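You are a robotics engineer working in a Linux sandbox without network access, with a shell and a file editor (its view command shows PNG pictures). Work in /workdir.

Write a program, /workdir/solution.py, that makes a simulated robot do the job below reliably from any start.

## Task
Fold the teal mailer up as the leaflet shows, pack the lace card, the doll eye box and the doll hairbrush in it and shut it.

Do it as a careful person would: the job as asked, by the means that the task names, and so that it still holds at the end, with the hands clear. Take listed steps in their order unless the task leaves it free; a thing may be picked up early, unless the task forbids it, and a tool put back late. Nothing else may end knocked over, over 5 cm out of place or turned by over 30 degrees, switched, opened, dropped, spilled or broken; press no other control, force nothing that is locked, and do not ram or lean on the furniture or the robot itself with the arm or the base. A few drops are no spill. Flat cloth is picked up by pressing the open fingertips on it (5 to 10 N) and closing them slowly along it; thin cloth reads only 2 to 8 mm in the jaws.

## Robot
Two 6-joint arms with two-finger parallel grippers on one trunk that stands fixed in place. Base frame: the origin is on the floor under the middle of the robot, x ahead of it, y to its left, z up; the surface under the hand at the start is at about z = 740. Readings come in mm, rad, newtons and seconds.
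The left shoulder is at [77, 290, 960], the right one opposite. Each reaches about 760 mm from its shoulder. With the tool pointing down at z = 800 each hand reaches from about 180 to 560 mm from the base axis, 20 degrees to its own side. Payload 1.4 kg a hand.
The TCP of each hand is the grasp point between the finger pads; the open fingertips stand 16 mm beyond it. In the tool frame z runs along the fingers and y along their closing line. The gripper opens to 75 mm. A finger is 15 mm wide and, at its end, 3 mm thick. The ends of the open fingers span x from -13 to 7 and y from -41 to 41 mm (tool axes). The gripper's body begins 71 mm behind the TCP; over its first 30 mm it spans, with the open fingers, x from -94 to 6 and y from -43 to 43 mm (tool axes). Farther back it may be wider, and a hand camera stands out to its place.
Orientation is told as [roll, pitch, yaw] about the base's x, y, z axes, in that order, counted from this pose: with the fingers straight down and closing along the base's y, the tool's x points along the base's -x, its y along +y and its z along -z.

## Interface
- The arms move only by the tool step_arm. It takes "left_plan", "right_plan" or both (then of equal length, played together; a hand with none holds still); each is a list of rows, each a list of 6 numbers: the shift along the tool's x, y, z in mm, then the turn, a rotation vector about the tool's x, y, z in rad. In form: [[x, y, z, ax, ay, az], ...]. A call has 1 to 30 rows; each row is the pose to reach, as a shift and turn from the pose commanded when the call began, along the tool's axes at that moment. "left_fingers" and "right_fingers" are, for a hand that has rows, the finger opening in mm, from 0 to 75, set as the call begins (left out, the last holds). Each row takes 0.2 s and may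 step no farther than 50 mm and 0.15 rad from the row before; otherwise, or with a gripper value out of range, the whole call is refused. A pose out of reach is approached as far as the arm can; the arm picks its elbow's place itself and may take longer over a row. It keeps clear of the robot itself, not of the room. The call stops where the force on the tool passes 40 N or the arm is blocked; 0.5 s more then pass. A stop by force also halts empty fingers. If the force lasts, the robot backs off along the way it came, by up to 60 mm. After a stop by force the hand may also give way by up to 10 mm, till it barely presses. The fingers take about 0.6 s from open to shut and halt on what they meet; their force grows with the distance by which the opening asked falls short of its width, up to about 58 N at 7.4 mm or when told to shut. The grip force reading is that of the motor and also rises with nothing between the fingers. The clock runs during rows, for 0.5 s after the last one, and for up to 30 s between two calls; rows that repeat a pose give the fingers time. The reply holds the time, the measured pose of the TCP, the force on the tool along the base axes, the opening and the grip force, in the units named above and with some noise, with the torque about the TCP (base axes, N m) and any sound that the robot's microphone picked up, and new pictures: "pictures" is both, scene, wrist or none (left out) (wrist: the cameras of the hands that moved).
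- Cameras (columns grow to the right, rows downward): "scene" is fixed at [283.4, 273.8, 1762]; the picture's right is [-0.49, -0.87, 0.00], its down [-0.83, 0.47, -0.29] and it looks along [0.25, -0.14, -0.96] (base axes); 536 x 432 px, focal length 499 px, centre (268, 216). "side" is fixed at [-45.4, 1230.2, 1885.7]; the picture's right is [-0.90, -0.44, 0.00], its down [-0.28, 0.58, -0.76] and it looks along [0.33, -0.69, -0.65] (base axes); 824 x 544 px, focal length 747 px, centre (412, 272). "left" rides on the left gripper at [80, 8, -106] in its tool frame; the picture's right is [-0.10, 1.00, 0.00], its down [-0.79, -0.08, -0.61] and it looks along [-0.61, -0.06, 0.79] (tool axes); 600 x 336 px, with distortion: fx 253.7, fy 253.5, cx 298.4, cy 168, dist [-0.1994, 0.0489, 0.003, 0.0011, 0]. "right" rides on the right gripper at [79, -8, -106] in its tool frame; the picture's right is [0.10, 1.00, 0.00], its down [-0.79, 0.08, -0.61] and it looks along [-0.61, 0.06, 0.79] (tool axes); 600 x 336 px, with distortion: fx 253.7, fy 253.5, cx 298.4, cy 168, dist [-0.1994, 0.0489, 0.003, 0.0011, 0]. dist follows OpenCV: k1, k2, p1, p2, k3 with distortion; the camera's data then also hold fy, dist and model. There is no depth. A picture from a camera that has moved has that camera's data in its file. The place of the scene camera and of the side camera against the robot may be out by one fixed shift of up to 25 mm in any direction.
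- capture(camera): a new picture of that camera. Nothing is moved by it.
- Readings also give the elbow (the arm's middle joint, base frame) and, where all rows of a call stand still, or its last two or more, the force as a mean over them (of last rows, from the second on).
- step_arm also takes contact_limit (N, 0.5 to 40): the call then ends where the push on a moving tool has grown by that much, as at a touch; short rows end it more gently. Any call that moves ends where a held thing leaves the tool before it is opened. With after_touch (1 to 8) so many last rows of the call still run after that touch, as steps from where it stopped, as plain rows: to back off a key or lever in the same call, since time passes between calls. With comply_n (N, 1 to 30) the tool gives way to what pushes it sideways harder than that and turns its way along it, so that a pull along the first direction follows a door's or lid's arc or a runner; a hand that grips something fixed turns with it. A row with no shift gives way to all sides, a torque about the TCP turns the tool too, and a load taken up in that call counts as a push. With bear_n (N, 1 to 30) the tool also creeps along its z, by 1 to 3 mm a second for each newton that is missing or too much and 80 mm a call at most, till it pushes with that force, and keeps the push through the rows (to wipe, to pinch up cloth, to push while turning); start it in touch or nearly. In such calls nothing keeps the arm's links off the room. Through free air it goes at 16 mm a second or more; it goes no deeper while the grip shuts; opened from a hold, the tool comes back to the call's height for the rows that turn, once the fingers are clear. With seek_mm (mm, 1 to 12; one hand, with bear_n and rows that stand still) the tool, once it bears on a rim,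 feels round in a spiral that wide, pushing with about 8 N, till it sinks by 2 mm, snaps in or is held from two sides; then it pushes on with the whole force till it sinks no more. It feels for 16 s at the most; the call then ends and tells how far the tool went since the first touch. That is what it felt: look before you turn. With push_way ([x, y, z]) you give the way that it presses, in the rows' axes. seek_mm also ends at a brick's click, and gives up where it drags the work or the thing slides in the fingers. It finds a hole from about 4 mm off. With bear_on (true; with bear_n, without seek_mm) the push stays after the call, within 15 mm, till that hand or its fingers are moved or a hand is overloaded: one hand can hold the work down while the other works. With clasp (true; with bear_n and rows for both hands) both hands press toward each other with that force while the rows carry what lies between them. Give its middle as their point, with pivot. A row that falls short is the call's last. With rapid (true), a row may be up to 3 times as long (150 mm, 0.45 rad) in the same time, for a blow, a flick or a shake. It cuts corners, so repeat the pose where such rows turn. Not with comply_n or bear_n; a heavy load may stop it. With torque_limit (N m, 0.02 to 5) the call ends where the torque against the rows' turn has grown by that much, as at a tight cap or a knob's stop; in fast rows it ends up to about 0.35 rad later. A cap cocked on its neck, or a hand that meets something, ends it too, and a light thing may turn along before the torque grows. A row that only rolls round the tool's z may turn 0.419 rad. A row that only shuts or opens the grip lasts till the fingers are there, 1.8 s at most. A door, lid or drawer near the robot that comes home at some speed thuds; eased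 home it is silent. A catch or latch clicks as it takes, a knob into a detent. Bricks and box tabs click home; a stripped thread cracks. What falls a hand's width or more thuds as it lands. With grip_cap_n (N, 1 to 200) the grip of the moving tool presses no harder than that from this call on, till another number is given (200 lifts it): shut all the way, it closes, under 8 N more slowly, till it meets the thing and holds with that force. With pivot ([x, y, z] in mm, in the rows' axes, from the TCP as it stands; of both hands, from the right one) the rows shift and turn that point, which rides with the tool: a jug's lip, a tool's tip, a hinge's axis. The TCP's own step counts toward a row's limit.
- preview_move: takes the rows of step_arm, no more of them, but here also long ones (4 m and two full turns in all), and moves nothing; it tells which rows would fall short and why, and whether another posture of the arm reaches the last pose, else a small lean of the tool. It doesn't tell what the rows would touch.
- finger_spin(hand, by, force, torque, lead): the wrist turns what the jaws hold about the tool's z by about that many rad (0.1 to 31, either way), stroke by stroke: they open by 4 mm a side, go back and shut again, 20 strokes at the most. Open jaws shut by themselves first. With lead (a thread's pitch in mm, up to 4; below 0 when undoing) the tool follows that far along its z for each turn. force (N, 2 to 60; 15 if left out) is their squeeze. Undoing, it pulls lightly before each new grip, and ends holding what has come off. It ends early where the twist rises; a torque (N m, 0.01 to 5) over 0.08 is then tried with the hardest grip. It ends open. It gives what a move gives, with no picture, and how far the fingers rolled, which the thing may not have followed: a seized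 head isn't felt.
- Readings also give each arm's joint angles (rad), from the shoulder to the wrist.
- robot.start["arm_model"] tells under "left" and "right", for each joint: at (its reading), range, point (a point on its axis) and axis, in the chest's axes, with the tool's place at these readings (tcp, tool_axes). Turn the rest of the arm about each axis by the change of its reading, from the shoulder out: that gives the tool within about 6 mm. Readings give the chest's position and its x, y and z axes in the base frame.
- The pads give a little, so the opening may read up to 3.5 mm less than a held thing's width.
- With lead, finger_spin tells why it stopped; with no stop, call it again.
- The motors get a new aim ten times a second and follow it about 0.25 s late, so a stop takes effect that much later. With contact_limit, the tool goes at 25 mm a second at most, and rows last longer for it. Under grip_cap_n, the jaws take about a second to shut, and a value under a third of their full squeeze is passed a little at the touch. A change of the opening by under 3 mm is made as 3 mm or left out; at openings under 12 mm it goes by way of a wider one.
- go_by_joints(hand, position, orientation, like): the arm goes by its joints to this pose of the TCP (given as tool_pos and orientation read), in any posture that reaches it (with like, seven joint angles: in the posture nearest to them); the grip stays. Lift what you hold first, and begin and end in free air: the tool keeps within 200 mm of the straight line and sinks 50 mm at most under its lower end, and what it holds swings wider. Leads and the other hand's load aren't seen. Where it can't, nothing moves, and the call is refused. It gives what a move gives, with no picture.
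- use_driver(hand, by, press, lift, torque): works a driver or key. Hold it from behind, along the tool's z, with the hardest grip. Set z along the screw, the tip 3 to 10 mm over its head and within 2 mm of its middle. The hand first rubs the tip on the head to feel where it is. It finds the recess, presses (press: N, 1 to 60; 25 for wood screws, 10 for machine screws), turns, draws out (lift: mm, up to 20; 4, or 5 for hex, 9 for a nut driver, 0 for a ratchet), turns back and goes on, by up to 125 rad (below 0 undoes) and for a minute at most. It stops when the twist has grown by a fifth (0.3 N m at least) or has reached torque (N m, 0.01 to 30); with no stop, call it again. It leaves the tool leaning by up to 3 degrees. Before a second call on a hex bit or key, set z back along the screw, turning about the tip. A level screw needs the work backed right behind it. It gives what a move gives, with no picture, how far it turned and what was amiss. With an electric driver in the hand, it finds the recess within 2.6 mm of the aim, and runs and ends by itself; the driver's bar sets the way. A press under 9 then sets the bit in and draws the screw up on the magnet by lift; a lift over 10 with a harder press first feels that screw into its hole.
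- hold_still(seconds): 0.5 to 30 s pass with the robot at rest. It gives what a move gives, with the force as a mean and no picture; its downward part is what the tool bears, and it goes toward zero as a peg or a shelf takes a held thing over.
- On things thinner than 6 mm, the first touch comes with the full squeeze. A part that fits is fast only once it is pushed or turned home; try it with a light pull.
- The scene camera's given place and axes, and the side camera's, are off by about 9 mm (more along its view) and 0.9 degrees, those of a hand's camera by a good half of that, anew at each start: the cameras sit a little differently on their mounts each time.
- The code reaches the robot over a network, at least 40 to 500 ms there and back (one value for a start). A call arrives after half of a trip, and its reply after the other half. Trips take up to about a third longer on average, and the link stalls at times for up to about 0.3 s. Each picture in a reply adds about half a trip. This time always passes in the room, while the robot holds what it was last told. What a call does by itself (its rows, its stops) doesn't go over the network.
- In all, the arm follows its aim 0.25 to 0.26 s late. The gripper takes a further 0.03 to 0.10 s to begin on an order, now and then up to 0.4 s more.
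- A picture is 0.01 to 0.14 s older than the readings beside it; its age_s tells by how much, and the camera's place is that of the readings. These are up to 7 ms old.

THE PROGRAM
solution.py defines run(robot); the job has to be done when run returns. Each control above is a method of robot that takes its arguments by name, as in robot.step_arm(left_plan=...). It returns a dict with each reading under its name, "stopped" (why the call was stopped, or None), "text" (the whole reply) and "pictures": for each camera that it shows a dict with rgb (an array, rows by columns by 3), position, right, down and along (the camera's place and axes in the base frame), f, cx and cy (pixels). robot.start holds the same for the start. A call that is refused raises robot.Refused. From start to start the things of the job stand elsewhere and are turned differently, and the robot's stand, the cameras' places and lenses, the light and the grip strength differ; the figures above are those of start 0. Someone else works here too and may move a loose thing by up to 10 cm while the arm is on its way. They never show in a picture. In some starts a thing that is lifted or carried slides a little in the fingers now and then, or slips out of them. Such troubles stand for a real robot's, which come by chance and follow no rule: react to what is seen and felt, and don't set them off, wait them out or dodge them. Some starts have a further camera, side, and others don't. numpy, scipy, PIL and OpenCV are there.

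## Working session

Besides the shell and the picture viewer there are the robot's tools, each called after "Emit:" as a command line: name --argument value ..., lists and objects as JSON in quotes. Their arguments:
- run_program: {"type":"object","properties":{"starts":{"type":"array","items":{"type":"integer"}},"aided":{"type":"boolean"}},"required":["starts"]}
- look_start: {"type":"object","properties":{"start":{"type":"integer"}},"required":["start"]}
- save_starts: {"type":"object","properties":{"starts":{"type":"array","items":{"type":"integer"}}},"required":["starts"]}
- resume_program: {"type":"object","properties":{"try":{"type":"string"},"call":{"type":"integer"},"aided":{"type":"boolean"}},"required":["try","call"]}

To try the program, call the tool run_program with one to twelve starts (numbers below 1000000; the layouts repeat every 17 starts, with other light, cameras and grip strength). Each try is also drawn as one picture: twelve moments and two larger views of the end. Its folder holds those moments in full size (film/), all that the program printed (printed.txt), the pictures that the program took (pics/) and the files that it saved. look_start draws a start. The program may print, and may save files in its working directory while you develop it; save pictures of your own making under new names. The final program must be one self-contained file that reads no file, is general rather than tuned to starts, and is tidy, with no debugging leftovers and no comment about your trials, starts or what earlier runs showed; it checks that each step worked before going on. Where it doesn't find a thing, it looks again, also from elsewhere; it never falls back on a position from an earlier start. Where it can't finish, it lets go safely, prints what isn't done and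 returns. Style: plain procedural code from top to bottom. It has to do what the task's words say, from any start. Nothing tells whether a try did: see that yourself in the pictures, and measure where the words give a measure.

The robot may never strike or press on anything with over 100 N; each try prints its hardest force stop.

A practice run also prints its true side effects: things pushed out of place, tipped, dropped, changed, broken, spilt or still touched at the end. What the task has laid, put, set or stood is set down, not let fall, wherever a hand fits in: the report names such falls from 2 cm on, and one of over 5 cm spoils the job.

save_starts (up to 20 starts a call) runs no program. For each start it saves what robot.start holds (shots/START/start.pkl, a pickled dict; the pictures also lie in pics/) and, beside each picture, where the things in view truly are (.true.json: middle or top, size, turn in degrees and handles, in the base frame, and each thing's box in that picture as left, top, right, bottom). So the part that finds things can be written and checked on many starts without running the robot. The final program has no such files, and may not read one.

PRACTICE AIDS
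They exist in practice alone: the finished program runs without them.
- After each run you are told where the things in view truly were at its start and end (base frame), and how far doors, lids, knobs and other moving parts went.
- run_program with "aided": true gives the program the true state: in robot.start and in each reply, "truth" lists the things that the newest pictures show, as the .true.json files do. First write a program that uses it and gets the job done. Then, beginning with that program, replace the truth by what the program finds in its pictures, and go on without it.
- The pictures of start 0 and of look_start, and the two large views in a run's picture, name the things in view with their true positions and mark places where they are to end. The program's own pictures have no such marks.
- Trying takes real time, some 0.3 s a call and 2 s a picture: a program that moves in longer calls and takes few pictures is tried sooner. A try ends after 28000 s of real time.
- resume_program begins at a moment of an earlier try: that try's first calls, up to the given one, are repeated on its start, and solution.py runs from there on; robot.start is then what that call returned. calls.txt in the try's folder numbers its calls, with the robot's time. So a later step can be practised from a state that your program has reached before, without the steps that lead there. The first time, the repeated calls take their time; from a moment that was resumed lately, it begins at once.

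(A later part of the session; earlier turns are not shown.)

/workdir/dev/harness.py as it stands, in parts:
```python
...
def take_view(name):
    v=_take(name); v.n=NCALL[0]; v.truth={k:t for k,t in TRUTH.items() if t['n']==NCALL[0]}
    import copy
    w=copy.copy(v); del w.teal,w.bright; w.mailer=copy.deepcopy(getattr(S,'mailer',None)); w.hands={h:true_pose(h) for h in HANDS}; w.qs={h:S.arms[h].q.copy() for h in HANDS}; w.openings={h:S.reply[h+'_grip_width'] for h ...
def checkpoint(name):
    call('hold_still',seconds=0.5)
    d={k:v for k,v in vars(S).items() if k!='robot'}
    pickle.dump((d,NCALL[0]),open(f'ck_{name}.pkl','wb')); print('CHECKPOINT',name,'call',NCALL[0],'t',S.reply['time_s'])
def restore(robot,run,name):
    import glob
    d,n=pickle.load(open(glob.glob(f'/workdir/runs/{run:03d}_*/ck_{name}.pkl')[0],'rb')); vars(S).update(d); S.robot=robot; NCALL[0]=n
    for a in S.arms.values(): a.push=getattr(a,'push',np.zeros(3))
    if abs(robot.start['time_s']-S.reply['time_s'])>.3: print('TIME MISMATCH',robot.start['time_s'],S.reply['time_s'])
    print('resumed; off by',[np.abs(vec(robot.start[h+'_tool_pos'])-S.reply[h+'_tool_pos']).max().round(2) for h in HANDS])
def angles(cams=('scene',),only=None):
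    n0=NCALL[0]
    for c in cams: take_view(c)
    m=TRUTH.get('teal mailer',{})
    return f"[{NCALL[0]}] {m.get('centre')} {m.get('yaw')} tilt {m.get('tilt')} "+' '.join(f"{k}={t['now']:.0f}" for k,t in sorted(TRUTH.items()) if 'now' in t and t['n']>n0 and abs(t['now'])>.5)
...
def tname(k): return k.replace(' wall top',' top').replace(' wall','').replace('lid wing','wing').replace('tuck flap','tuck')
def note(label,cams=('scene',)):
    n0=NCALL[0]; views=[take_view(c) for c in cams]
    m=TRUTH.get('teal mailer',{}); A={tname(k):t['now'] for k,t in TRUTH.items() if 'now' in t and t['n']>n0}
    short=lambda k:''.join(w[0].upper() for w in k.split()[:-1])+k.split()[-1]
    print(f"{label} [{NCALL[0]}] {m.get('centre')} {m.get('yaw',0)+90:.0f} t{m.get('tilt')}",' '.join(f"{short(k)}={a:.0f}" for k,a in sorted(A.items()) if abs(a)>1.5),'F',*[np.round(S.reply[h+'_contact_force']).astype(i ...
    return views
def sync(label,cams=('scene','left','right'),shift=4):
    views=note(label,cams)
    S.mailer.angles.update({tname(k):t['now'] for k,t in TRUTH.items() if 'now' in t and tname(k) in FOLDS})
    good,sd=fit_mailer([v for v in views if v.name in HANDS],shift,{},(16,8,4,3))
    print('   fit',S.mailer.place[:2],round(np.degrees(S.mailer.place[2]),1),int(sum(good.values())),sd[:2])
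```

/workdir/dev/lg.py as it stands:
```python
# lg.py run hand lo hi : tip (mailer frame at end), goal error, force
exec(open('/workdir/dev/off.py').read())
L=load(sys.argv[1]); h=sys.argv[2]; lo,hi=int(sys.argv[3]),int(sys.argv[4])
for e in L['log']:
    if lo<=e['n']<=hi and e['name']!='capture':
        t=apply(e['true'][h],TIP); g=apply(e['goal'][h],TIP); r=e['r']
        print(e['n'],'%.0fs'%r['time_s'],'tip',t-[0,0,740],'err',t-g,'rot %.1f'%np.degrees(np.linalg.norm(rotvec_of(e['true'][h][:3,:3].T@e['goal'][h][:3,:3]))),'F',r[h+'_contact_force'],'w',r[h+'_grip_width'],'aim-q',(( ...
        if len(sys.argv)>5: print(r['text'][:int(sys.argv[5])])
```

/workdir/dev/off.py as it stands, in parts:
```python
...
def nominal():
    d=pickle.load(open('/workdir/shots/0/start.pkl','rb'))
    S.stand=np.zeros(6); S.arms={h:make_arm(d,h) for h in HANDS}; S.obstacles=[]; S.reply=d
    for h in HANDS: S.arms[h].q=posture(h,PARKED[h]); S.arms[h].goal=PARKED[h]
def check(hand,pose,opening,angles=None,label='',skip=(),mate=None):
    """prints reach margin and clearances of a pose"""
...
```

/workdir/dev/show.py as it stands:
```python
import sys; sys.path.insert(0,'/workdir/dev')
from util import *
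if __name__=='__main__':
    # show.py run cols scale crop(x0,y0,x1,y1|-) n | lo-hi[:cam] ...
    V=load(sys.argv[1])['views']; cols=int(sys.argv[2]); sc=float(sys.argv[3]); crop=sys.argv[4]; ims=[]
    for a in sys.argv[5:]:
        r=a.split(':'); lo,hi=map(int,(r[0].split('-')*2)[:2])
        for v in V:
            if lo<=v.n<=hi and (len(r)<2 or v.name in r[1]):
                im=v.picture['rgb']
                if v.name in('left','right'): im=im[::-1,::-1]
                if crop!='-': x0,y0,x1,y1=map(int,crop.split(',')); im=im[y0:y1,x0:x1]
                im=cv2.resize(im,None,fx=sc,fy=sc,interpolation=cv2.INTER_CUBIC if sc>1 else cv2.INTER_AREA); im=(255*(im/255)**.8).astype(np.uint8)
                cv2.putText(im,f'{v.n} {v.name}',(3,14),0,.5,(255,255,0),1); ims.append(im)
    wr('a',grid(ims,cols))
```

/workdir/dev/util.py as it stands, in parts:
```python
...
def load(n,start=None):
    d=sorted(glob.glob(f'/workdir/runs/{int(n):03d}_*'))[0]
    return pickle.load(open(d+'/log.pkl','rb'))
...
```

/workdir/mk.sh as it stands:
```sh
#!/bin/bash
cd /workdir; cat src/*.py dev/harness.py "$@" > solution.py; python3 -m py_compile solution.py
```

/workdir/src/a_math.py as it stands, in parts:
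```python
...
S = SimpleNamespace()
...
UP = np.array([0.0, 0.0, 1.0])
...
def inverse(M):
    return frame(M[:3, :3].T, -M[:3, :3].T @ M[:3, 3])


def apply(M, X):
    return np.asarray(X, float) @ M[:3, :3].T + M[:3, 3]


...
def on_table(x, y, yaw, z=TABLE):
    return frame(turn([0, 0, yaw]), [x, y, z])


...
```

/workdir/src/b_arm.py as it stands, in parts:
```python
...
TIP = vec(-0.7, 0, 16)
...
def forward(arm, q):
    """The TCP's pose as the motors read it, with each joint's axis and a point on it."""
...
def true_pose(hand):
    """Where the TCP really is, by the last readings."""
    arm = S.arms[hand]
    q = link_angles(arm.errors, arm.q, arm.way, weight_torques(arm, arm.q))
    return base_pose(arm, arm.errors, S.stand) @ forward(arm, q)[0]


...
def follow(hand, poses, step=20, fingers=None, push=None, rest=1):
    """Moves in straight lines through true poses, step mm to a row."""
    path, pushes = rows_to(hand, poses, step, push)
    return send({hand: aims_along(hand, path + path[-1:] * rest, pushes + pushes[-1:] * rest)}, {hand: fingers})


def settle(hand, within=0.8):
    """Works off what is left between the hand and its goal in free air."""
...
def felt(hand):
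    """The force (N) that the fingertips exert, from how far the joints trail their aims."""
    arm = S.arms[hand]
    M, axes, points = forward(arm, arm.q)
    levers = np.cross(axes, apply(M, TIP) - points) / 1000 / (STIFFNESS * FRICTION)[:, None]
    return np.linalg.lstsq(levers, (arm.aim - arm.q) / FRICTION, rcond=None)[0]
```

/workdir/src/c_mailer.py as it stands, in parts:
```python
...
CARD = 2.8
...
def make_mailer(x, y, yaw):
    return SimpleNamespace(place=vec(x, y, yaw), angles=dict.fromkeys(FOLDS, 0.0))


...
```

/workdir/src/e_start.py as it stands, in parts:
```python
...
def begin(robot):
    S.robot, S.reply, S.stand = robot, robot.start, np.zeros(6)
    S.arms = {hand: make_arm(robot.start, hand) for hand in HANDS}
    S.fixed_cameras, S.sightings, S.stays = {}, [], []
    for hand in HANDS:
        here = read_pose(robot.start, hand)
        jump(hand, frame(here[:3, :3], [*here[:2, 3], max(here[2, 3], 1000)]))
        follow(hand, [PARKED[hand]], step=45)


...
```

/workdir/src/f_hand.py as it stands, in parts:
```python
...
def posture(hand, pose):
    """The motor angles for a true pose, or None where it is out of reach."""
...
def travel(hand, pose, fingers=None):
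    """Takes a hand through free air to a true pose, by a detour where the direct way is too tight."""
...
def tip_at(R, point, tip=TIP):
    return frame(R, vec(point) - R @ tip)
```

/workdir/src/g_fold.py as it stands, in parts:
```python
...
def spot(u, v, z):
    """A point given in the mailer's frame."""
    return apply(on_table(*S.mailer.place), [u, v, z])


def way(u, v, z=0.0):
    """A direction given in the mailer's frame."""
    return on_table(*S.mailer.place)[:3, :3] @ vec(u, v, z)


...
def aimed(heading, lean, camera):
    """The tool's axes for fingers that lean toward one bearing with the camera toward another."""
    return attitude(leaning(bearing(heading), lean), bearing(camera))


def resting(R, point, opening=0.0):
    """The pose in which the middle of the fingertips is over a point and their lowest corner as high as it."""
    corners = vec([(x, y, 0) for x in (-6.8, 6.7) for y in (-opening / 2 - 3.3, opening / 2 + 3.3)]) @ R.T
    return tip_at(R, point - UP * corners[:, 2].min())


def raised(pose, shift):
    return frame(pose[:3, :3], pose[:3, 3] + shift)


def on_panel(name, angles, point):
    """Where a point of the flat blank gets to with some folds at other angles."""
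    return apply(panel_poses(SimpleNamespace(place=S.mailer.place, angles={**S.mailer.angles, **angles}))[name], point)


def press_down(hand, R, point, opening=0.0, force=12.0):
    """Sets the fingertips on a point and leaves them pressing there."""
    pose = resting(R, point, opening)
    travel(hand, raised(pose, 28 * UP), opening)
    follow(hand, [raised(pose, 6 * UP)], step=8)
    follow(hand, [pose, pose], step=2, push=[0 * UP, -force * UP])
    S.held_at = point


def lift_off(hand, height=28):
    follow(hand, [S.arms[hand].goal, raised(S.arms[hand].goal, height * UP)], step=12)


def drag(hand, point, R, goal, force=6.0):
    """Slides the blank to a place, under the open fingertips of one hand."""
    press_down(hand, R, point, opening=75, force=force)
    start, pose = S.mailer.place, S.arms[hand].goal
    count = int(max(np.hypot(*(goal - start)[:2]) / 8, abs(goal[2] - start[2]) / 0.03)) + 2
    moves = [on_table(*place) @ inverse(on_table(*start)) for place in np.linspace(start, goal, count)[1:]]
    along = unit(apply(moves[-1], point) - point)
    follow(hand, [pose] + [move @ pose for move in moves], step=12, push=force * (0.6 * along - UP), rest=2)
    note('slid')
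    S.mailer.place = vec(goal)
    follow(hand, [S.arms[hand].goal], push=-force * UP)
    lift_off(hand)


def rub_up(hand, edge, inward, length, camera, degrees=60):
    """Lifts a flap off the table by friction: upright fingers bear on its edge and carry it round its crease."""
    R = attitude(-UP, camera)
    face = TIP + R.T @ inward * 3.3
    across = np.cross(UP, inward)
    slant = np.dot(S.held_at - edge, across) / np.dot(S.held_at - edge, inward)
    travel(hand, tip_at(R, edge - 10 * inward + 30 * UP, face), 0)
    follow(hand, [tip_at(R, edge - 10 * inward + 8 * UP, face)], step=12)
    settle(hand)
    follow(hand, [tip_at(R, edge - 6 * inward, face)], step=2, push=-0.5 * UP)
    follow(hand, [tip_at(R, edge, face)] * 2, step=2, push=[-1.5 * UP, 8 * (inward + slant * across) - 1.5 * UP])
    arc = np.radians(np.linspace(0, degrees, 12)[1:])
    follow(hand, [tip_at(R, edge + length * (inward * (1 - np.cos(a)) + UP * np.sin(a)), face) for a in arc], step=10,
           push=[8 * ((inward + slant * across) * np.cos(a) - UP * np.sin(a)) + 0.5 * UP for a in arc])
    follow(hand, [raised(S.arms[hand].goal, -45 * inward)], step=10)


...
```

```bash
cd /workdir; cat > dev/e8.py <<'E'
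def wall_push(name,angle,r,L=189):
    n=on_panel(name,{name:angle},(0,0,1))-on_panel(name,{name:angle},(0,0,0))
    return n*(0.02*L*(0.43*angle+6)+20*np.cos(np.radians(angle)))/r
def main(robot):
    restore(robot,12,'placed'); h='left'
    press_down('right',aimed(45,25,180),spot(88,-60,CARD),force=15)
    rub_up(h,spot(88,151.5,0),way(0,-1),57,way(-1,0)); sync('ear',('scene','left'))
    lift_off('right')
    press_down('right',aimed(15,38,270),spot(-15,65,CARD),force=15); sync('held',('scene','left'))
    checkpoint('ear')
    def rep(s,c=('scene',)): note(f'{s} {felt(h)} {apply(inverse(on_table(*S.mailer.place))@true_pose(h),TIP)}',c)
    R=aimed(-75,57,180)
    travel(h,tip_at(R,spot(100,170,30)),0)
    follow(h,[tip_at(R,spot(100,165,5))],step=8); settle(h)
    follow(h,[tip_at(R,spot(108,125,4)),tip_at(R,spot(110,113,5))],step=6); rep('in')
    def P(a,v,z,lean): return tip_at(aimed(-75,lean,180),on_panel('back',{'back':a},(110,v,z)))
    follow(h,[P(10,110,6,60),P(20,108,6,65),P(30,107,6,70)],step=4,push=[wall_push('back',a,48) for a in(10,20,30)]); rep('lift',('scene','side'))
    follow(h,[P(32,95,-4,72),P(35,82,-4,74)],step=4,push=wall_push('back',35,48)); rep('under',('scene','side'))
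    def go(A): follow(h,[P(a,82,-4,np.interp(a,(45,90,110,130,150,170),(76,78,78,72,54,50))) for a in A],step=8,push=[wall_push('back',a,48) for a in A])
    go(range(45,91,9)); rep(90,('scene','side'))
    go(range(96,121,8)); rep(120,('scene','side'))
    checkpoint('b120')
E
./mk.sh dev/e8.py
```

```text
(no output)
```

Emit:
resume_program --try "012_start5" --call 102 --aided true

```text
start 5: the program ran to its end; ended at 226 s after 43 calls; force stops 0; side effects: mailer is still touched; picture: runs/014_start5/film.png
truly, at the start (base frame, mm): teal mailer middle [386.0, 19.0, 741.0], turned -92.0 degrees; lace card middle [515.0, -240.0, 748.0], turned 31.0 degrees; teal mailer inside top [390.0, 19.0, 743.0], turned -92.0 degrees; doll eye box middle [673.0, -175.0, 748.0], turned -64.0 degrees; doll hairbrush middle [595.0, -211.0, 748.0], turned -94.0 degrees; teal mailer front wall middle [288.0, 23.0, 741.0], turned to 0.0 degrees (shut 90.0, open 0.0); teal mailer left front ear middle [293.0, 145.0, 741.0], turned to -0.0 degrees (shut 90.0, open 0.0); teal mailer right front ear middle [285.0, -100.0, 741.0], turned to -0.0 degrees (shut 90.0, open 0.0); teal mailer left outer wall middle [391.0, 154.0, 741.0], turned to 0.0 degrees (shut 90.0, open 0.0); teal mailer right outer wall middle [381.0, -116.0, 741.0], turned to -0.0 degrees (shut 90.0, open 0.0); teal mailer left wall top middle [392.0, 194.0, 741.0], turned to 0.0 degrees (shut 90.0, open 0.0); pinned hair strip middle [335.0, -358.0, 756.0], turned 180.0 degrees; teal mailer back wall middle [484.0, 15.0, 741.0], turned to -0.0 degrees (shut 90.0, open 0.0); pinned hair strip middle [335.0, -646.0, 756.0], turned 0.0 degrees; teal mailer right wall top middle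 [379.0, -156.0, 741.0], turned to 0.0 degrees (shut 90.0, open 0.0); teal mailer left inner wall middle [393.0, 233.0, 741.0], turned to 0.0 degrees (shut 90.0, open 0.0)
truly, at the end (base frame, mm): teal mailer middle [370.0, 98.0, 741.0], turned -91.0 degrees; lace card middle [515.0, -240.0, 748.0], turned 31.0 degrees; teal mailer inside top [374.0, 98.0, 743.0], turned -91.0 degrees; doll eye box middle [673.0, -175.0, 748.0], turned -64.0 degrees; doll hairbrush middle [595.0, -211.0, 748.0], turned -94.0 degrees; teal mailer left outer wall middle [372.0, 233.0, 742.0], turned to 0.1 degrees (shut 90.0, open 0.0); teal mailer left back ear middle [468.0, 205.0, 766.0], turned to 59.7 degrees (shut 90.0, open 0.0); teal mailer left wall top middle [373.0, 272.0, 742.0], turned to -0.0 degrees (shut 90.0, open 0.0); teal mailer left front ear middle [275.0, 222.0, 742.0], turned to 0.0 degrees (shut 90.0, open 0.0); teal mailer front wall middle [272.0, 99.0, 742.0], turned to 0.1 degrees (shut 90.0, open 0.0); teal mailer back wall middle [468.0, 96.0, 742.0], turned to 0.3 degrees (shut 90.0, open 0.0); teal mailer left inner wall middle [374.0, 312.0, 742.0], turned to -0.0 degrees (shut 90.0, open 0.0); teal mailer left lid wing middle [567.0, 209.0, 742.0], turned to -0.0 degrees (shut 90.0, open 0.0); teal mailer lid middle [564.0, 94.0, 742.0], turned to -0.4 degrees (shut 90.0, open 0.0); teal mailer right front ear middle [271.0, -23.0, 742.0], turned to -0.0 degrees (shut 90.0, open 0.0); teal mailer right outer wall middle [368.0, -37.0, 742.0], turned to 0.1 degrees (shut 90.0, open 0.0)
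truly, parts that move: teal mailer front wall turns from 90 (shut) to 0 (open) degrees: 0 at the start, 0 to 0.1 on the way, 0.1 at the end; teal mailer left front ear turns from 90 (shut) to 0 (open) degrees: -0 at the start, -0 to -0 on the way, 0 at the end; teal mailer right front ear turns from 90 (shut) to 0 (open) degrees: -0 at the start, -0 to -0 on the way, -0 at the end; teal mailer left outer wall turns from 90 (shut) to 0 (open) degrees: 0 at the start, 0 to 0.1 on the way, 0.1 at the end; teal mailer right outer wall turns from 90 (shut) to 0 (open) degrees: -0 at the start, -0 to 0.1 on the way, 0.1 at the end; teal mailer left wall top turns from 90 (shut) to 0 (open) degrees: 0 at the start, 0 to 0 on the way, -0 at the end; teal mailer back wall turns from 90 (shut) to 0 (open) degrees: -0 at the start, -0 to 2.5 on the way, 0.3 at the end; teal mailer right wall top turns from 90 (shut) to 0 (open) degrees: 0 at the start, -0.1 to 0 on the way, -0.1 at the end
resumed; off by [np.float64(0.1), np.float64(0.1)]
ear [117] [370.0, 98.0, 742.0] -1 t0 LBear=20 F [ 4 -2  0] [ 0  1 18]
   fit [367.6 102.4] -0.8 124 [0.8 0.7]
held [123] [370.0, 98.0, 741.0] -1 t0 LBear=20 F [ 4  0 -1] [-3 -3 16]
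   fit [367.4 102.4] -0.9 131 [0.7 0.7]
CHECKPOINT ear call 124 t 201.4
in [ 0.5 -2.2 -1.4] [109.4 116.4   2.8] [132] [370.0, 98.0, 741.0] -1 t0 LBear=35 F [ 4  3 -2] [-3 -2 16]
lift [ 0.  -0.7  3. ] [101.2 112.8  24.7] [135] [370.0, 98.0, 741.0] -1 t0 back=2 LBear=56 F [ 1  2 -1] [-2 -2 16]
under [ 1.2 -3.6  1.6] [103.3  86.1  26.8] [138] [370.0, 98.0, 741.0] -1 t0 LBear=113 F [ 4  3 -4] [-2 -3 15]
90 [-0.8  0.5  0.6] [56.5 79.7 48. ] [141] [370.0, 98.0, 741.0] -1 t0 LBear=100 F [ 3  1 -2] [-2 -2 17]
120 [-2.   0.2 -0.8] [26.8 78.4 35.8] [144] [370.0, 98.0, 741.0] -1 t0 LBear=60 F [0 0 0] [-2 -3 16]
CHECKPOINT b120 call 145 t 225.8
real 35 cpu 1
```

```bash
cd /workdir; python3 - <<'E'
s=open('src/g_fold.py').read()
a=s.index('def rub_up'); 
s=s[:a]+'''def rub_up(hand, edge, inward, length, R, degrees=60):
    """Lifts a flap off the table by friction: shut fingers bear on its edge and carry it round its crease."""
    def at(point):
        return resting(R, point - 3.3 * inward)

    travel(hand, at(edge - 10 * inward + 30 * UP), 0)
    follow(hand, [at(edge - 10 * inward + 8 * UP)], step=12)
    settle(hand)
    follow(hand, [at(edge - 6 * inward)], step=2, push=-0.5 * UP)
    follow(hand, [at(edge)] * 2, step=2, push=[-1.5 * UP, 8 * inward - 1.5 * UP])
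    arc = np.radians(np.linspace(0, degrees, 12)[1:])
    follow(hand, [at(edge + length * (inward * (1 - np.cos(a)) + UP * np.sin(a))) for a in arc], step=10,
           push=[8 * (inward * np.cos(a) - UP * np.sin(a)) + 0.5 * UP for a in arc])
    follow(hand, [raised(S.arms[hand].goal, -45 * inward)], step=10)
'''
s=s.replace("    S.held_at = point\n","").replace("    note('slid')\n","")
open('src/g_fold.py','w').write(s)
s=open('src/e_start.py').read()
s=s.replace("S.fixed_cameras, S.sightings, S.stays = {}, [], []","S.fixed_cameras, S.sightings, S.stays, S.obstacles = {}, [], [], []")
open('src/e_start.py','w').write(s)
E
cat > tmp/h2.py <<'E'
exec(open('/workdir/dev/off.py').read())
nominal()
for x in(368,400):
  S.mailer=make_mailer(x,100,0)
  for l in(10,15,20,25): check('left',resting(aimed(0,l,180),spot(198,165,0)),0,label=f'rub {l}')
  for hd,l in((35,35),(35,42),(20,42)): check('right',resting(aimed(hd,l,hd+90),spot(198,-60,3)),0,label=f'hold {hd} {l}')
  S.arms['right'].q=posture('right',resting(aimed(15,38,270),spot(-15,65,3)))
  for hd in(-75,-60,-50):
    for a,lean in((0,57),(30,65),(60,75),(85,78)):
      S.mailer.angles.update({'back':a,'left wing':35}); check('left',tip_at(aimed(hd,lean,180),on_panel('back',{},(172,104,5))),0,label=f'lift {hd} {a}')
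E
python3 tmp/h2.py
```

```text
rub 10 q [ 4 66 52 51 91  4] lim 36 table 27 plat 194 mate 520 left wing 26 back 69 
rub 15 q [ 4 59 65 40 91  4] lim 48 table 26 plat 205 mate 519 left wing 26 left back ear 67 
rub 20 q [ 4 54 75 29 91  4] lim 59 table 26 plat 213 mate 518 left wing 25 left back ear 64 
rub 25 q [ 4 50 84 19 92  4] lim 67 table 25 plat 220 mate 517 left wing 25 left outer 57 
hold 35 35 q [29 61 74  9 86 85] lim 33 table 24 plat 184 mate 142 right wing 21 lid 21 ymin -113
hold 35 42 q [29 58 83 -6 86 85] lim 32 table 22 plat 189 mate 152 right wing 19 lid 19 ymin -126
hold 20 42 q [32 57 87 -7 98 99] lim 18 table 22 plat 189 mate 121 lid 19 right wing 19 ymin -106
lift -75 0 q [-7 66 71 30 34  6] lim 31 table 14 plat 192 mate 80 left wing -3 left back ear 30 
lift -75 30 q [-9 58 79 28 25  8] lim 23 table 59 plat 205 mate 83 left wing 0 left back ear 36 
lift -75 60 q [-11  50  95  21  15  10] lim 13 table 79 plat 191 mate 55 left wing 3 back 37 
lift -75 85 q [-13  43 108  20  12   6] lim 9 table 87 plat 145 mate 41 left wing 6 back 37 
lift -60 0 q [-7 56 95 -4 39 21] lim 37 table 14 plat 210 mate 77 left wing -2 left back ear 25 
lift -60 30 q [ -9  47 105 -12  32  29] lim 30 table 61 plat 213 mate 51 left wing -3 left back ear 32 
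lift -60 60 q [-12  41 121 -33  23  44] lim 21 table 80 plat 169 mate 16 left wing -3 back 36 
lift -60 85 q [-14  36 134 -44  20  48] lim 17 table 87 plat 122 mate 10 left wing -1 back 38 
lift -50 0 q [ -5  52 107 -21  46  27] lim 44 table 13 plat 218 mate 61 left wing -3 left outer 19 
lift -50 30 q [ -8  43 116 -30  40  37] lim 37 table 62 plat 204 mate 37 left wing -3 left back ear 30 
lift -50 60 q [-11  39 132 -53  33  53] lim 30 table 81 plat 154 mate -7 left wing -3 back 35 
lift -50 85 q [-13  36 144 -66  29  58] lim 22 table 88 plat 105 mate -9 left wing -4 back 40 
rub 10 UNREACHABLE [594.5 265.  756.8] [ 1.7  0.  -9.8]
rub 15 q [ 4 69 45 49 91  4] lim 38 table 26 plat 188 mate 52 left wing 26 left back ear 67 
rub 20 q [ 4 62 60 37 91  4] lim 51 table 26 plat 200 mate 63 left wing 25 left back ear 64 
rub 25 q [ 4 57 71 25 92  4] lim 61 table 25 plat 209 mate 72 left wing 25 left outer 57 
hold 35 35 q [27 67 60 17 85 84] lim 34 table 24 plat 171 mate 142 right wing 21 lid 21 ymin -112
hold 35 42 q [27 64 72  1 85 84] lim 34 table 22 plat 179 mate 152 right wing 19 lid 19 ymin -125
hold 20 42 q [30 62 76 -1 97 98] lim 20 table 22 plat 179 mate 121 lid 19 right wing 19 ymin -105
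lift -75 0 q [-7 74 54 38 34  7] lim 31 table 14 plat 179 mate 79 left wing -3 left back ear 30 
lift -75 30 q [-8 65 66 34 26  9] lim 23 table 59 plat 194 mate 83 left wing 0 left back ear 36 
lift -75 60 q [-11  54  85  23  15  12] lim 13 table 79 plat 211 mate 55 left wing 3 back 37 
lift -75 85 q [-12  47 100  19  12  10] lim 10 table 87 plat 177 mate 41 left wing 6 back 37 
lift -60 0 q [-6 61 84  2 40 22] lim 37 table 14 plat 202 mate 77 left wing -2 left back ear 25 
lift -60 30 q [-8 52 95 -7 33 30] lim 30 table 61 plat 216 mate 51 left wing -3 left back ear 32 
lift -60 60 q [-11  45 113 -30  24  45] lim 22 table 80 plat 201 mate 16 left wing -3 back 36 
lift -60 85 q [-12  40 126 -42  21  50] lim 18 table 87 plat 155 mate 10 left wing -1 back 38 
lift -50 0 q [ -5  56  97 -15  46  28] lim 44 table 13 plat 211 mate 61 left wing -3 left outer 19 
lift -50 30 q [ -7  47 107 -26  40  37] lim 38 table 62 plat 224 mate 37 left wing -3 left back ear 30 
lift -50 60 q [-10  42 123 -49  33  54] lim 31 table 81 plat 185 mate -7 left wing -3 back 35 
lift -50 85 q [-12  38 136 -62  31  59] lim 26 table 88 plat 135 mate -9 left wing -4 back 40 
```

```bash
cd /workdir; cat > dev/e8.py <<'E'
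def wall_push(name,angle,r,L=189):
    n=on_panel(name,{name:angle},(0,0,1))-on_panel(name,{name:angle},(0,0,0))
    return n*(0.02*L*(0.43*angle+6)+30*np.cos(np.radians(angle)))/r
def main(robot):
    restore(robot,12,'placed'); h='left'
    press_down('right',aimed(35,35,125),spot(198,-60,CARD),force=15)
    rub_up(h,spot(198,149.9,0),way(0,-1),63,aimed(0,18,180)); sync('wing',('scene','left'))
    lift_off('right')
    press_down('right',aimed(15,38,270),spot(-15,65,CARD),force=15); sync('held',('scene','left'))
    checkpoint('wing')
    def rep(s,c=('scene',)): note(f'{s} {felt(h)} {apply(inverse(on_table(*S.mailer.place))@true_pose(h),TIP)}',c)
    R=aimed(-75,57,180)
    travel(h,tip_at(R,spot(165,165,30)),0)
    follow(h,[tip_at(R,spot(165,160,6))],step=8); settle(h)
    follow(h,[tip_at(R,spot(169,125,5)),tip_at(R,spot(172,102,5))],step=6); rep('in')
    def P(a): return tip_at(R,on_panel('back',{'back':a},(172,102,5)))
    for A in (range(5,31,5),range(36,61,6),range(66,85,6)):
        follow(h,[P(a) for a in A],step=8,push=[wall_push('back',a,110) for a in A]); rep(A[-1],('scene','side'))
    follow(h,[P(a) for a in range(80,39,-8)],step=12)
    follow(h,[raised(P(40),way(10,70,-10))],step=12); sync('free',('scene','left','side'))
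    checkpoint('b40')
E
./mk.sh dev/e8.py
```

```text
(no output)
```

Emit:
resume_program --try "012_start5" --call 102 --aided true

```text
start 5: the program ran to its end; ended at 232 s after 45 calls; force stops 0; side effects: mailer is still touched; picture: runs/015_start5/film.png
truly, at the start (base frame, mm): teal mailer middle [386.0, 19.0, 741.0], turned -92.0 degrees; lace card middle [515.0, -240.0, 748.0], turned 31.0 degrees; teal mailer inside top [390.0, 19.0, 743.0], turned -92.0 degrees; doll eye box middle [673.0, -175.0, 748.0], turned -64.0 degrees; doll hairbrush middle [595.0, -211.0, 748.0], turned -94.0 degrees; teal mailer front wall middle [288.0, 23.0, 741.0], turned to 0.0 degrees (shut 90.0, open 0.0); teal mailer left front ear middle [293.0, 145.0, 741.0], turned to -0.0 degrees (shut 90.0, open 0.0); teal mailer right front ear middle [285.0, -100.0, 741.0], turned to -0.0 degrees (shut 90.0, open 0.0); teal mailer left outer wall middle [391.0, 154.0, 741.0], turned to 0.0 degrees (shut 90.0, open 0.0); teal mailer right outer wall middle [381.0, -116.0, 741.0], turned to -0.0 degrees (shut 90.0, open 0.0); teal mailer left wall top middle [392.0, 194.0, 741.0], turned to 0.0 degrees (shut 90.0, open 0.0); pinned hair strip middle [335.0, -358.0, 756.0], turned 180.0 degrees; teal mailer back wall middle [484.0, 15.0, 741.0], turned to -0.0 degrees (shut 90.0, open 0.0); pinned hair strip middle [335.0, -646.0, 756.0], turned 0.0 degrees; teal mailer right wall top middle [379.0, -156.0, 741.0], turned to 0.0 degrees (shut 90.0, open 0.0); teal mailer left inner wall middle [393.0, 233.0, 741.0], turned to 0.0 degrees (shut 90.0, open 0.0)
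truly, at the end (base frame, mm): teal mailer middle [363.0, 64.0, 741.0], turned -90.0 degrees; lace card middle [515.0, -240.0, 748.0], turned 31.0 degrees; teal mailer inside top [367.0, 64.0, 743.0], turned -90.0 degrees; doll eye box middle [673.0, -175.0, 748.0], turned -64.0 degrees; doll hairbrush middle [595.0, -211.0, 748.0], turned -94.0 degrees; teal mailer left outer wall middle [364.0, 199.0, 742.0], turned to 0.0 degrees (shut 90.0, open 0.0); teal mailer left front ear middle [267.0, 187.0, 742.0], turned to 0.0 degrees (shut 90.0, open 0.0); teal mailer left wall top middle [364.0, 239.0, 742.0], turned to 0.0 degrees (shut 90.0, open 0.0); teal mailer front wall middle [266.0, 64.0, 742.0], turned to 0.1 degrees (shut 90.0, open 0.0); teal mailer left lid wing middle [558.0, 178.0, 741.0], turned to 0.0 degrees (shut 90.0, open 0.0); teal mailer left back ear middle [460.0, 186.0, 742.0], turned to 0.0 degrees (shut 90.0, open 0.0); teal mailer left inner wall middle [364.0, 278.0, 742.0], turned to -0.0 degrees (shut 90.0, open 0.0); teal mailer back wall middle [461.0, 64.0, 742.0], turned to 0.0 degrees (shut 90.0, open 0.0); teal mailer right front ear middle [266.0, -58.0, 742.0], turned to 0.2 degrees (shut 90.0, open 0.0); teal mailer right outer wall middle [363.0, -71.0, 742.0], turned to 0.1 degrees (shut 90.0, open 0.0); teal mailer lid middle [558.0, 63.0, 742.0], turned to -0.0 degrees (shut 90.0, open 0.0)
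truly, parts that move: teal mailer front wall turns from 90 (shut) to 0 (open) degrees: 0 at the start, 0 to 0.1 on the way, 0.1 at the end; teal mailer left front ear turns from 90 (shut) to 0 (open) degrees: -0 at the start, -0 to -0 on the way, 0 at the end; teal mailer right front ear turns from 90 (shut) to 0 (open) degrees: -0 at the start, -0 to 0.2 on the way, 0.2 at the end; teal mailer left outer wall turns from 90 (shut) to 0 (open) degrees: 0 at the start, 0 to 0.1 on the way, 0 at the end; teal mailer right outer wall turns from 90 (shut) to 0 (open) degrees: -0 at the start, -0 to 0.1 on the way, 0.1 at the end; teal mailer left wall top turns from 90 (shut) to 0 (open) degrees: 0 at the start, 0 to 0 on the way, 0 at the end; teal mailer back wall turns from 90 (shut) to 0 (open) degrees: -0 at the start, -0 to -0 on the way, 0 at the end; teal mailer right wall top turns from 90 (shut) to 0 (open) degrees: 0 at the start, 0 to 0 on the way, 0 at the end
resumed; off by [np.float64(0.1), np.float64(0.1)]
STOPPED 105 stopped in row 11 (right hand): the arm was blocked (hand on something outside); the commanded pose is now the measured one
wing [117] [368.0, 66.0, 742.0] 3 t0  F [ 8 -2 -1] [0 0 0]
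   fit [366.5  93.7] -1.4 40 [0.9 2.9]
held [123] [367.0, 66.0, 741.0] 3 t0  F [ 4  0 -1] [-1  3 17]
   fit [365.1  83.7] 0.9 57 [0.9 2.3]
CHECKPOINT wing call 124 t 203.1
in [ 0.6 -1.3 -1. ] [176.6 103.7   5.7] [132] [363.0, 64.0, 741.0] 0 t0  F [3 0 0] [-1  1 18]
30 [-0.5  0.5  1.3] [156.6 102.5  57.8] [135] [363.0, 64.0, 741.0] 0 t0  F [ 4  1 -2] [ 0  1 16]
60 [-0.9  0.4  0.9] [112.9 102.9  96.8] [138] [363.0, 64.0, 741.0] 0 t0  F [ 4  0 -1] [ 0  0 18]
84 [-0.2  0.8  1. ] [ 65.2 100.8 108.5] [141] [363.0, 64.0, 741.0] 0 t0  F [4 1 0] [-1  2 17]
free [146] [363.0, 64.0, 741.0] 0 t0  F [ 3  1 -1] [-1  1 18]
   fit [360.9  70.6] 0.1 125 [1. 1.]
CHECKPOINT b40 call 147 t 231.6
real 41 cpu 1
```

```bash
cd /workdir; python3 dev/lg.py 15 right 103 106; python3 - <<'E'
exec(open('/workdir/dev/off.py').read())
for run in (14,15):
  L=load(run); vars(S).update(L['S'])
  for e in L['log']:
    if e['n'] in(105,121):
        a=S.arms['right']; print(run,e['n'],forward(a,e['aim']['right'])[0][:3,3]-forward(a,e['q']['right'])[0][:3,3],(e['aim']['right']-e['q']['right'])*1000); 
print([e['r']['text'] for e in L['log'] if e['n']==105][0][:900])
E
```

```text
103 165s tip [562.2  38.6  34.3] err [-0.5  0.   1.6] rot 0.1 F [-1.7, -0.2, 1.0] w 0.0 aim-q [  3  20 -13 -11  -9   8] 
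104 166s tip [560.5  39.3  10.7] err [-2.2  0.7 -0. ] rot 0.2 F [1.0, -0.3, 1.5] w 0.0 aim-q [ 1 20  1 -3 -4  6] 
105 170s tip [562.3  41.7   5.2] err [-0.4  3.1  0.5] rot 0.7 F [0.7, 1.2, -0.1] w 0.0 aim-q [ -5 121  59 211  70 -39] stopped in row 11 (right hand): the arm was blocked (hand on something outside); the commanded pose is now the measured one
106 173s tip [560.7  39.3   2.4] err [-2.   0.7 -2.3] rot 0.6 F [-1.2, -0.6, 1.1] w 0.0 aim-q [-1 -1  0 -9 -2  1] 
14 105 [-51.4 -51.5 -66.2] [ -3.5 105.   53.3 111.3  50.6 -19.4]
14 121 [-35.1 -45.3 -79.4] [  -7.4  107.6   44.6   78.2 -139.9   34.6]
15 105 [ -79.3  -60.8 -105.2] [ -5.3 121.1  59.2 210.8  70.5 -39.4]
15 121 [-31.8 -46.  -79.3] [ -10.7  107.5   62.1   42.1 -128.8   26.5]
time_s: 169.7
left_tool_pos: [328.2, 185.1, 925.9]
left_orientation: [-0.024, -0.007, -0.492]
left_contact_force: [0.2, 0.0, -0.3]
left_torque: [-0.01, -0.03, 0.05]
left_grip_width: 0.0
left_grip_force: 43.4
left_joint angles: [0.403, 0.257, 0.0, 1.751, 1.131, 1.545, -0.087]
left_elbow: [140.2, 265.9, 1214.9]
right_tool_pos: [557.1, 36.1, 761.4]
right_orientation: [0.63, -0.031, -0.937]
right_contact_force: [0.7, 1.2, -0.1]
right_torque: [-0.01, -0.04, 0.05]
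right_grip_width: 0.0
right_grip_force: 37.5
right_joint angles: [0.508, 1.049, 0.0, 1.325, 0.138, 1.522, 1.45]
right_elbow: [276.9, -179.2, 1092.0]
right joints allow a turn about the tool's z of: [0.524, -3.491]
chest position: [-0.1, -0.1, 960.0]
chest axes: [[1.0, 0.0, 0.0], [0.0, 1.0, 0.0], [0.0, 0.0, 1.0]]
stops so far: 1
stopped in row 11 (right hand): the arm was blocked (hand on something outside); the commanded pose is now 
```

```bash
cd /workdir; sed -i 's/push=\[-1.5 \* UP, 8 \* inward - 1.5 \* UP\]/push=[-1.5 * UP, 5 * inward - 1.5 * UP]/; s/push=\[8 \* (inward \* np.cos/push=[5 * (inward * np.cos/' src/g_fold.py; sed -i "s/aimed(35,35,125),spot(198,-60,CARD),force=15/aimed(35,35,215),spot(198,-60,CARD),force=11/; s/spot(-15,65,CARD),force=15/spot(-15,65,CARD),force=13/" dev/e8.py; ./mk.sh dev/e8.py
```

```text
(no output)
```

Emit:
resume_program --try "012_start5" --call 102 --aided true

```text
start 5: the program ran to its end; ended at 227 s after 45 calls; force stops 0; side effects: mailer is still touched; picture: runs/016_start5/film.png
truly, at the start (base frame, mm): teal mailer middle [386.0, 19.0, 741.0], turned -92.0 degrees; lace card middle [515.0, -240.0, 748.0], turned 31.0 degrees; teal mailer inside top [390.0, 19.0, 743.0], turned -92.0 degrees; doll eye box middle [673.0, -175.0, 748.0], turned -64.0 degrees; doll hairbrush middle [595.0, -211.0, 748.0], turned -94.0 degrees; teal mailer front wall middle [288.0, 23.0, 741.0], turned to 0.0 degrees (shut 90.0, open 0.0); teal mailer left front ear middle [293.0, 145.0, 741.0], turned to -0.0 degrees (shut 90.0, open 0.0); teal mailer right front ear middle [285.0, -100.0, 741.0], turned to -0.0 degrees (shut 90.0, open 0.0); teal mailer left outer wall middle [391.0, 154.0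, 741.0], turned to 0.0 degrees (shut 90.0, open 0.0); teal mailer right outer wall middle [381.0, -116.0, 741.0], turned to -0.0 degrees (shut 90.0, open 0.0); teal mailer left wall top middle [392.0, 194.0, 741.0], turned to 0.0 degrees (shut 90.0, open 0.0); pinned hair strip middle [335.0, -358.0, 756.0], turned 180.0 degrees; teal mailer back wall middle [484.0, 15.0, 741.0], turned to -0.0 degrees (shut 90.0, open 0.0); pinned hair strip middle [335.0, -646.0, 756.0], turned 0.0 degrees; teal mailer right wall top middle [379.0, -156.0, 741.0], turned to 0.0 degrees (shut 90.0, open 0.0); teal mailer left inner wall middle [393.0, 233.0, 741.0], turned to 0.0 degrees (shut 90.0, open 0.0)
truly, at the end (base frame, mm): teal mailer middle [366.0, 95.0, 741.0], turned -95.0 degrees; lace card middle [515.0, -240.0, 748.0], turned 31.0 degrees; teal mailer inside top [370.0, 94.0, 743.0], turned -95.0 degrees; doll eye box middle [673.0, -175.0, 748.0], turned -64.0 degrees; doll hairbrush middle [595.0, -211.0, 748.0], turned -94.0 degrees; teal mailer left outer wall middle [378.0, 229.0, 742.0], turned to 0.0 degrees (shut 90.0, open 0.0); teal mailer left front ear middle [280.0, 225.0, 742.0], turned to 0.0 degrees (shut 90.0, open 0.0); teal mailer front wall middle [269.0, 103.0, 742.0], turned to 0.1 degrees (shut 90.0, open 0.0); teal mailer left back ear middle [473.0, 208.0, 742.0], turned to 0.0 degrees (shut 90.0, open 0.0); teal mailer left wall top middle [381.0, 269.0, 742.0], turned to -0.0 degrees (shut 90.0, open 0.0); teal mailer left lid wing middle [570.0, 192.0, 742.0], turned to 0.0 degrees (shut 90.0, open 0.0); teal mailer back wall middle [464.0, 86.0, 741.0], turned to 0.0 degrees (shut 90.0, open 0.0); teal mailer left inner wall middle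 [385.0, 308.0, 742.0], turned to -0.0 degrees (shut 90.0, open 0.0); teal mailer right front ear middle [259.0, -19.0, 742.0], turned to 0.0 degrees (shut 90.0, open 0.0); teal mailer right outer wall middle [354.0, -40.0, 742.0], turned to 0.0 degrees (shut 90.0, open 0.0); teal mailer lid middle [560.0, 78.0, 742.0], turned to -0.0 degrees (shut 90.0, open 0.0)
truly, parts that move: teal mailer front wall turns from 90 (shut) to 0 (open) degrees: 0 at the start, 0 to 0.1 on the way, 0.1 at the end; teal mailer left front ear turns from 90 (shut) to 0 (open) degrees: -0 at the start, -0 to -0 on the way, 0 at the end; teal mailer right front ear turns from 90 (shut) to 0 (open) degrees: -0 at the start, -0 to -0 on the way, 0 at the end; teal mailer left outer wall turns from 90 (shut) to 0 (open) degrees: 0 at the start, 0 to 0.1 on the way, 0 at the end; teal mailer right outer wall turns from 90 (shut) to 0 (open) degrees: -0 at the start, -0 to -0 on the way, 0 at the end; teal mailer left wall top turns from 90 (shut) to 0 (open) degrees: 0 at the start, 0 to 0 on the way, -0 at the end; teal mailer back wall turns from 90 (shut) to 0 (open) degrees: -0 at the start, -0.1 to -0 on the way, 0 at the end; teal mailer right wall top turns from 90 (shut) to 0 (open) degrees: 0 at the start, 0 to 0 on the way, 0 at the end
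resumed; off by [np.float64(0.1), np.float64(0.1)]
wing [117] [370.0, 98.0, 742.0] -1 t0  F [5 0 0] [-1  0 12]
   fit [367.4 102.4] -0.8 103 [0.8 0.9]
held [123] [370.0, 98.0, 741.0] -1 t0  F [ 4 -1 -1] [-2 -2 13]
   fit [367.4 102.4] -0.9 111 [0.8 0.9]
CHECKPOINT wing call 124 t 198.1
in [ 0.2 -1.5 -1. ] [173.8 105.2   5.3] [132] [366.0, 95.0, 741.0] -5 t0  F [ 4  3 -1] [-4 -5 13]
30 [-0.3  0.8  1. ] [152.4 100.5  60.2] [135] [366.0, 95.0, 741.0] -5 t0  F [ 5  1 -2] [-2 -4 14]
60 [0.6 1.  1.1] [108.5  99.1  99.7] [138] [366.0, 95.0, 741.0] -5 t0  F [ 4  2 -1] [-2 -4 14]
84 [-0.   1.1  0.9] [ 61.6  99.3 110.6] [141] [366.0, 95.0, 741.0] -5 t0  F [ 5  1 -1] [-2 -4 15]
free [146] [366.0, 95.0, 741.0] -5 t0  F [-2 -2  1] [-2 -4 15]
   fit [363.9  99. ] -4.7 126 [0.9 0.9]
CHECKPOINT b40 call 147 t 226.5
real 38 cpu 1
```

```bash
cd /workdir; python3 dev/lg.py 16 left 106 116;  python3 dev/lg.py 14 left 106 116; python3 dev/show.py 16 1 1.5 - 117
```

```text
106 172s tip [566.8 261.4  32.4] err [ 0.8 -0.4  0.3] rot 0.2 F [-3.4, -0.2, 1.2] w 0.0 aim-q [-4 13 -8 -9  7  4] 
107 173s tip [565.  262.9  10. ] err [-1.   1.1 -0.1] rot 0.4 F [1.2, -0.6, 1.6] w 0.0 aim-q [-3 18  5 -6  4 -2] 
108 174s tip [562.8 262.5   6.8] err [-3.2  0.7 -3.3] rot 0.7 F [-6.4, 0.6, 0.0] w 0.0 aim-q [ -3  12 -10   1  -4   8] 
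109 176s tip [565.3 262.2   8. ] err [-0.7  0.3 -2.1] rot 0.3 F [2.8, -0.5, -0.7] w 0.0 aim-q [ -3 -15  -8  -7  -4   6] 
110 176s tip [565.5 262.2   8.7] err [-0.5  0.4 -1.4] rot 0.2 F [6.4, -0.1, -0.4] w 0.0 aim-q [ -3 -18  10  -7  -2  -2] 
111 178s tip [564.5 262.4   8.9] err [-1.5  0.6 -1.1] rot 0.3 F [2.7, -0.8, -0.6] w 0.0 aim-q [  1 -17   2  -4   5   3] 
112 179s tip [563.6 260.8   1.8] err [-2.4  3.  -0.3] rot 0.6 F [-1.6, 0.3, 4.0] w 0.0 aim-q [  8  18  12 -16   4   8] 
113 181s tip [563.5 248.9   1.7] err [-2.4 -2.9 -0.3] rot 0.7 F [-5.0, 5.0, 2.7] w 0.0 aim-q [ 32  20  -3 -14 -76  22] 
114 184s tip [552.5 206.2  41.2] err [-12.8 -14.1 -15.5] rot 3.6 F [-1.4, 0.7, -1.5] w 0.0 aim-q [  5 -13 -18  14   7  10] 
115 186s tip [563.8 263.3  53.8] err [-2.3 -2.  -2.8] rot 0.7 F [5.2, -0.5, -0.2] w 0.0 aim-q [ -4 -16   3  -6   2  -8] 
106 173s tip [456.4 265.1  29.9] err [ 0.4  0.1 -0.1] rot 0.2 F [-4.3, -0.2, 1.2] w 0.0 aim-q [ -5  15 -11  -7   5   6] 
107 174s tip [454.1 265.    7.4] err [-1.9 -0.1 -0.6] rot 0.3 F [0.6, -0.5, 1.5] w 0.0 aim-q [-2 16  4 -7 -2 -3] 
108 175s tip [453.2 266.3   5.9] err [-2.8  1.3 -2.1] rot 0.5 F [-4.9, 0.6, 0.1] w 0.0 aim-q [  2  14 -16   8   6  -3] 
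109 176s tip [455.5 265.9   7.4] err [-0.5  0.9 -0.6] rot 0.2 F [-0.7, 0.1, -1.4] w 0.0 aim-q [  5 -13 -13   5   6  -6] 
110 177s tip [455.9 265.6   6.9] err [-0.1  0.5 -1.1] rot 0.2 F [5.7, 0.5, -0.4] w 0.0 aim-q [  6 -12   2   2   5   5] 
111 178s tip [454.4 264.9   7.3] err [-1.6 -0.1 -0.7] rot 0.3 F [-2.7, -0.1, 0.9] w 0.0 aim-q [  4  12 -17  12   2   2] 
112 180s tip [455.8 261.4  -0.1] err [-0.2  0.4 -0.1] rot 0.2 F [1.0, -0.2, 4.0] w 0.0 aim-q [ 6 18 10 -9 -4  8] 
113 182s tip [455.1 251.5   0. ] err [-0.7 -3.5  0. ] rot 0.5 F [-3.1, 7.1, 3.8] w 0.0 aim-q [  39   15   -3  -23 -131   36] 
114 185s tip [454.8 233.2  42.7] err [-0.7  6.7 -6.7] rot 1.3 F [-0.6, 5.2, 1.5] w 0.0 aim-q [ 31  -2   2 -25 -81  29] 
115 187s tip [457.2 271.   47.1] err [ 1.1 -0.5 -2.3] rot 0.5 F [4.2, -1.5, 0.5] w 0.0 aim-q [ -4 -16   5   4   3  -4] 
```

View /workdir/tmp/a.png

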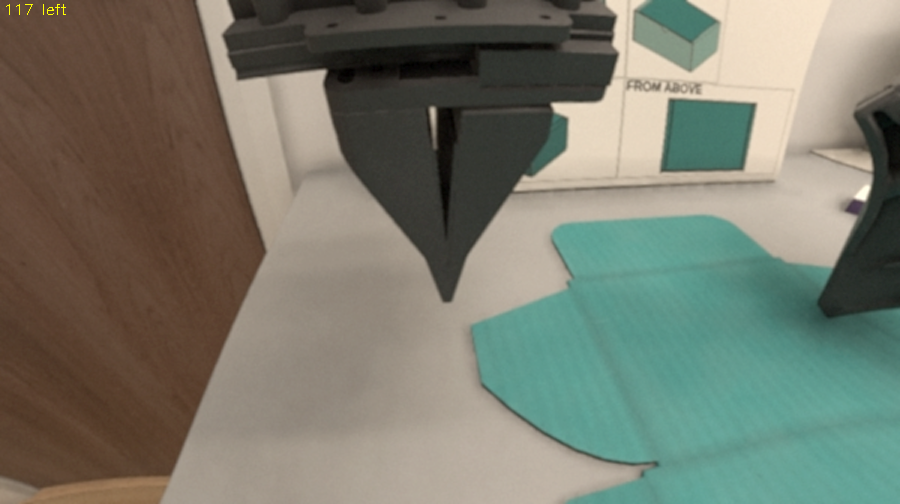

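```bash
cd /workdir; cat > dev/e9.py <<'E'
def trial(h,name,edge,inward,length,R,F,rise=(1,2,3,5,8,14,22,32)):
    def at(point): return resting(R, point - 3.3 * inward)
    out=[]
    def rep():
        take_view(h); t=[t['now'] for k,t in TRUTH.items() if tname(k)==name][0]
        p=(apply(true_pose(h),TIP)-apply(at(edge),TIP)); f=felt(h); c=np.cross(UP,inward)
        out.append(f'({p@inward:.1f},{p@c:.1f},{p[2]:.1f})F({f@inward:.0f},{f[2]:.1f}) {t:.0f}')
    travel(h, at(edge - 10 * inward + 30 * UP), 0)
    follow(h, [at(edge - 10 * inward + 8 * UP)], step=12)
    follow(h, [at(edge - 6 * inward)], step=2, push=-0.5 * UP)
    follow(h, [at(edge)] * 2, step=2, push=[-1.5 * UP, F * inward - 1.5 * UP]); rep()
    for z in rise:
        a=np.arcsin(z/length)
        follow(h,[at(edge + length * (inward * (1 - np.cos(a)) + UP * np.sin(a)))],step=3,push=F * (inward * np.cos(a) - UP * np.sin(a)) + 0.5 * UP); rep()
    follow(h, [raised(S.arms[h].goal, -45 * inward)], step=10); rep()
    print(name,F,' | '.join(out))
def main(robot):
    restore(robot,12,'placed'); h='left'
    press_down('right',aimed(35,35,215),spot(198,-60,CARD),force=12)
    for F,lean in((5,18),(8,18),(8,10)):
        trial(h,'left wing',spot(198,149.9,0),way(0,-1),63,aimed(0,lean,180),F)
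        press_down(h,aimed(0,18,180),spot(198,130,CARD),force=4); lift_off(h)
E
./mk.sh dev/e9.py
```

```text
(no output)
```

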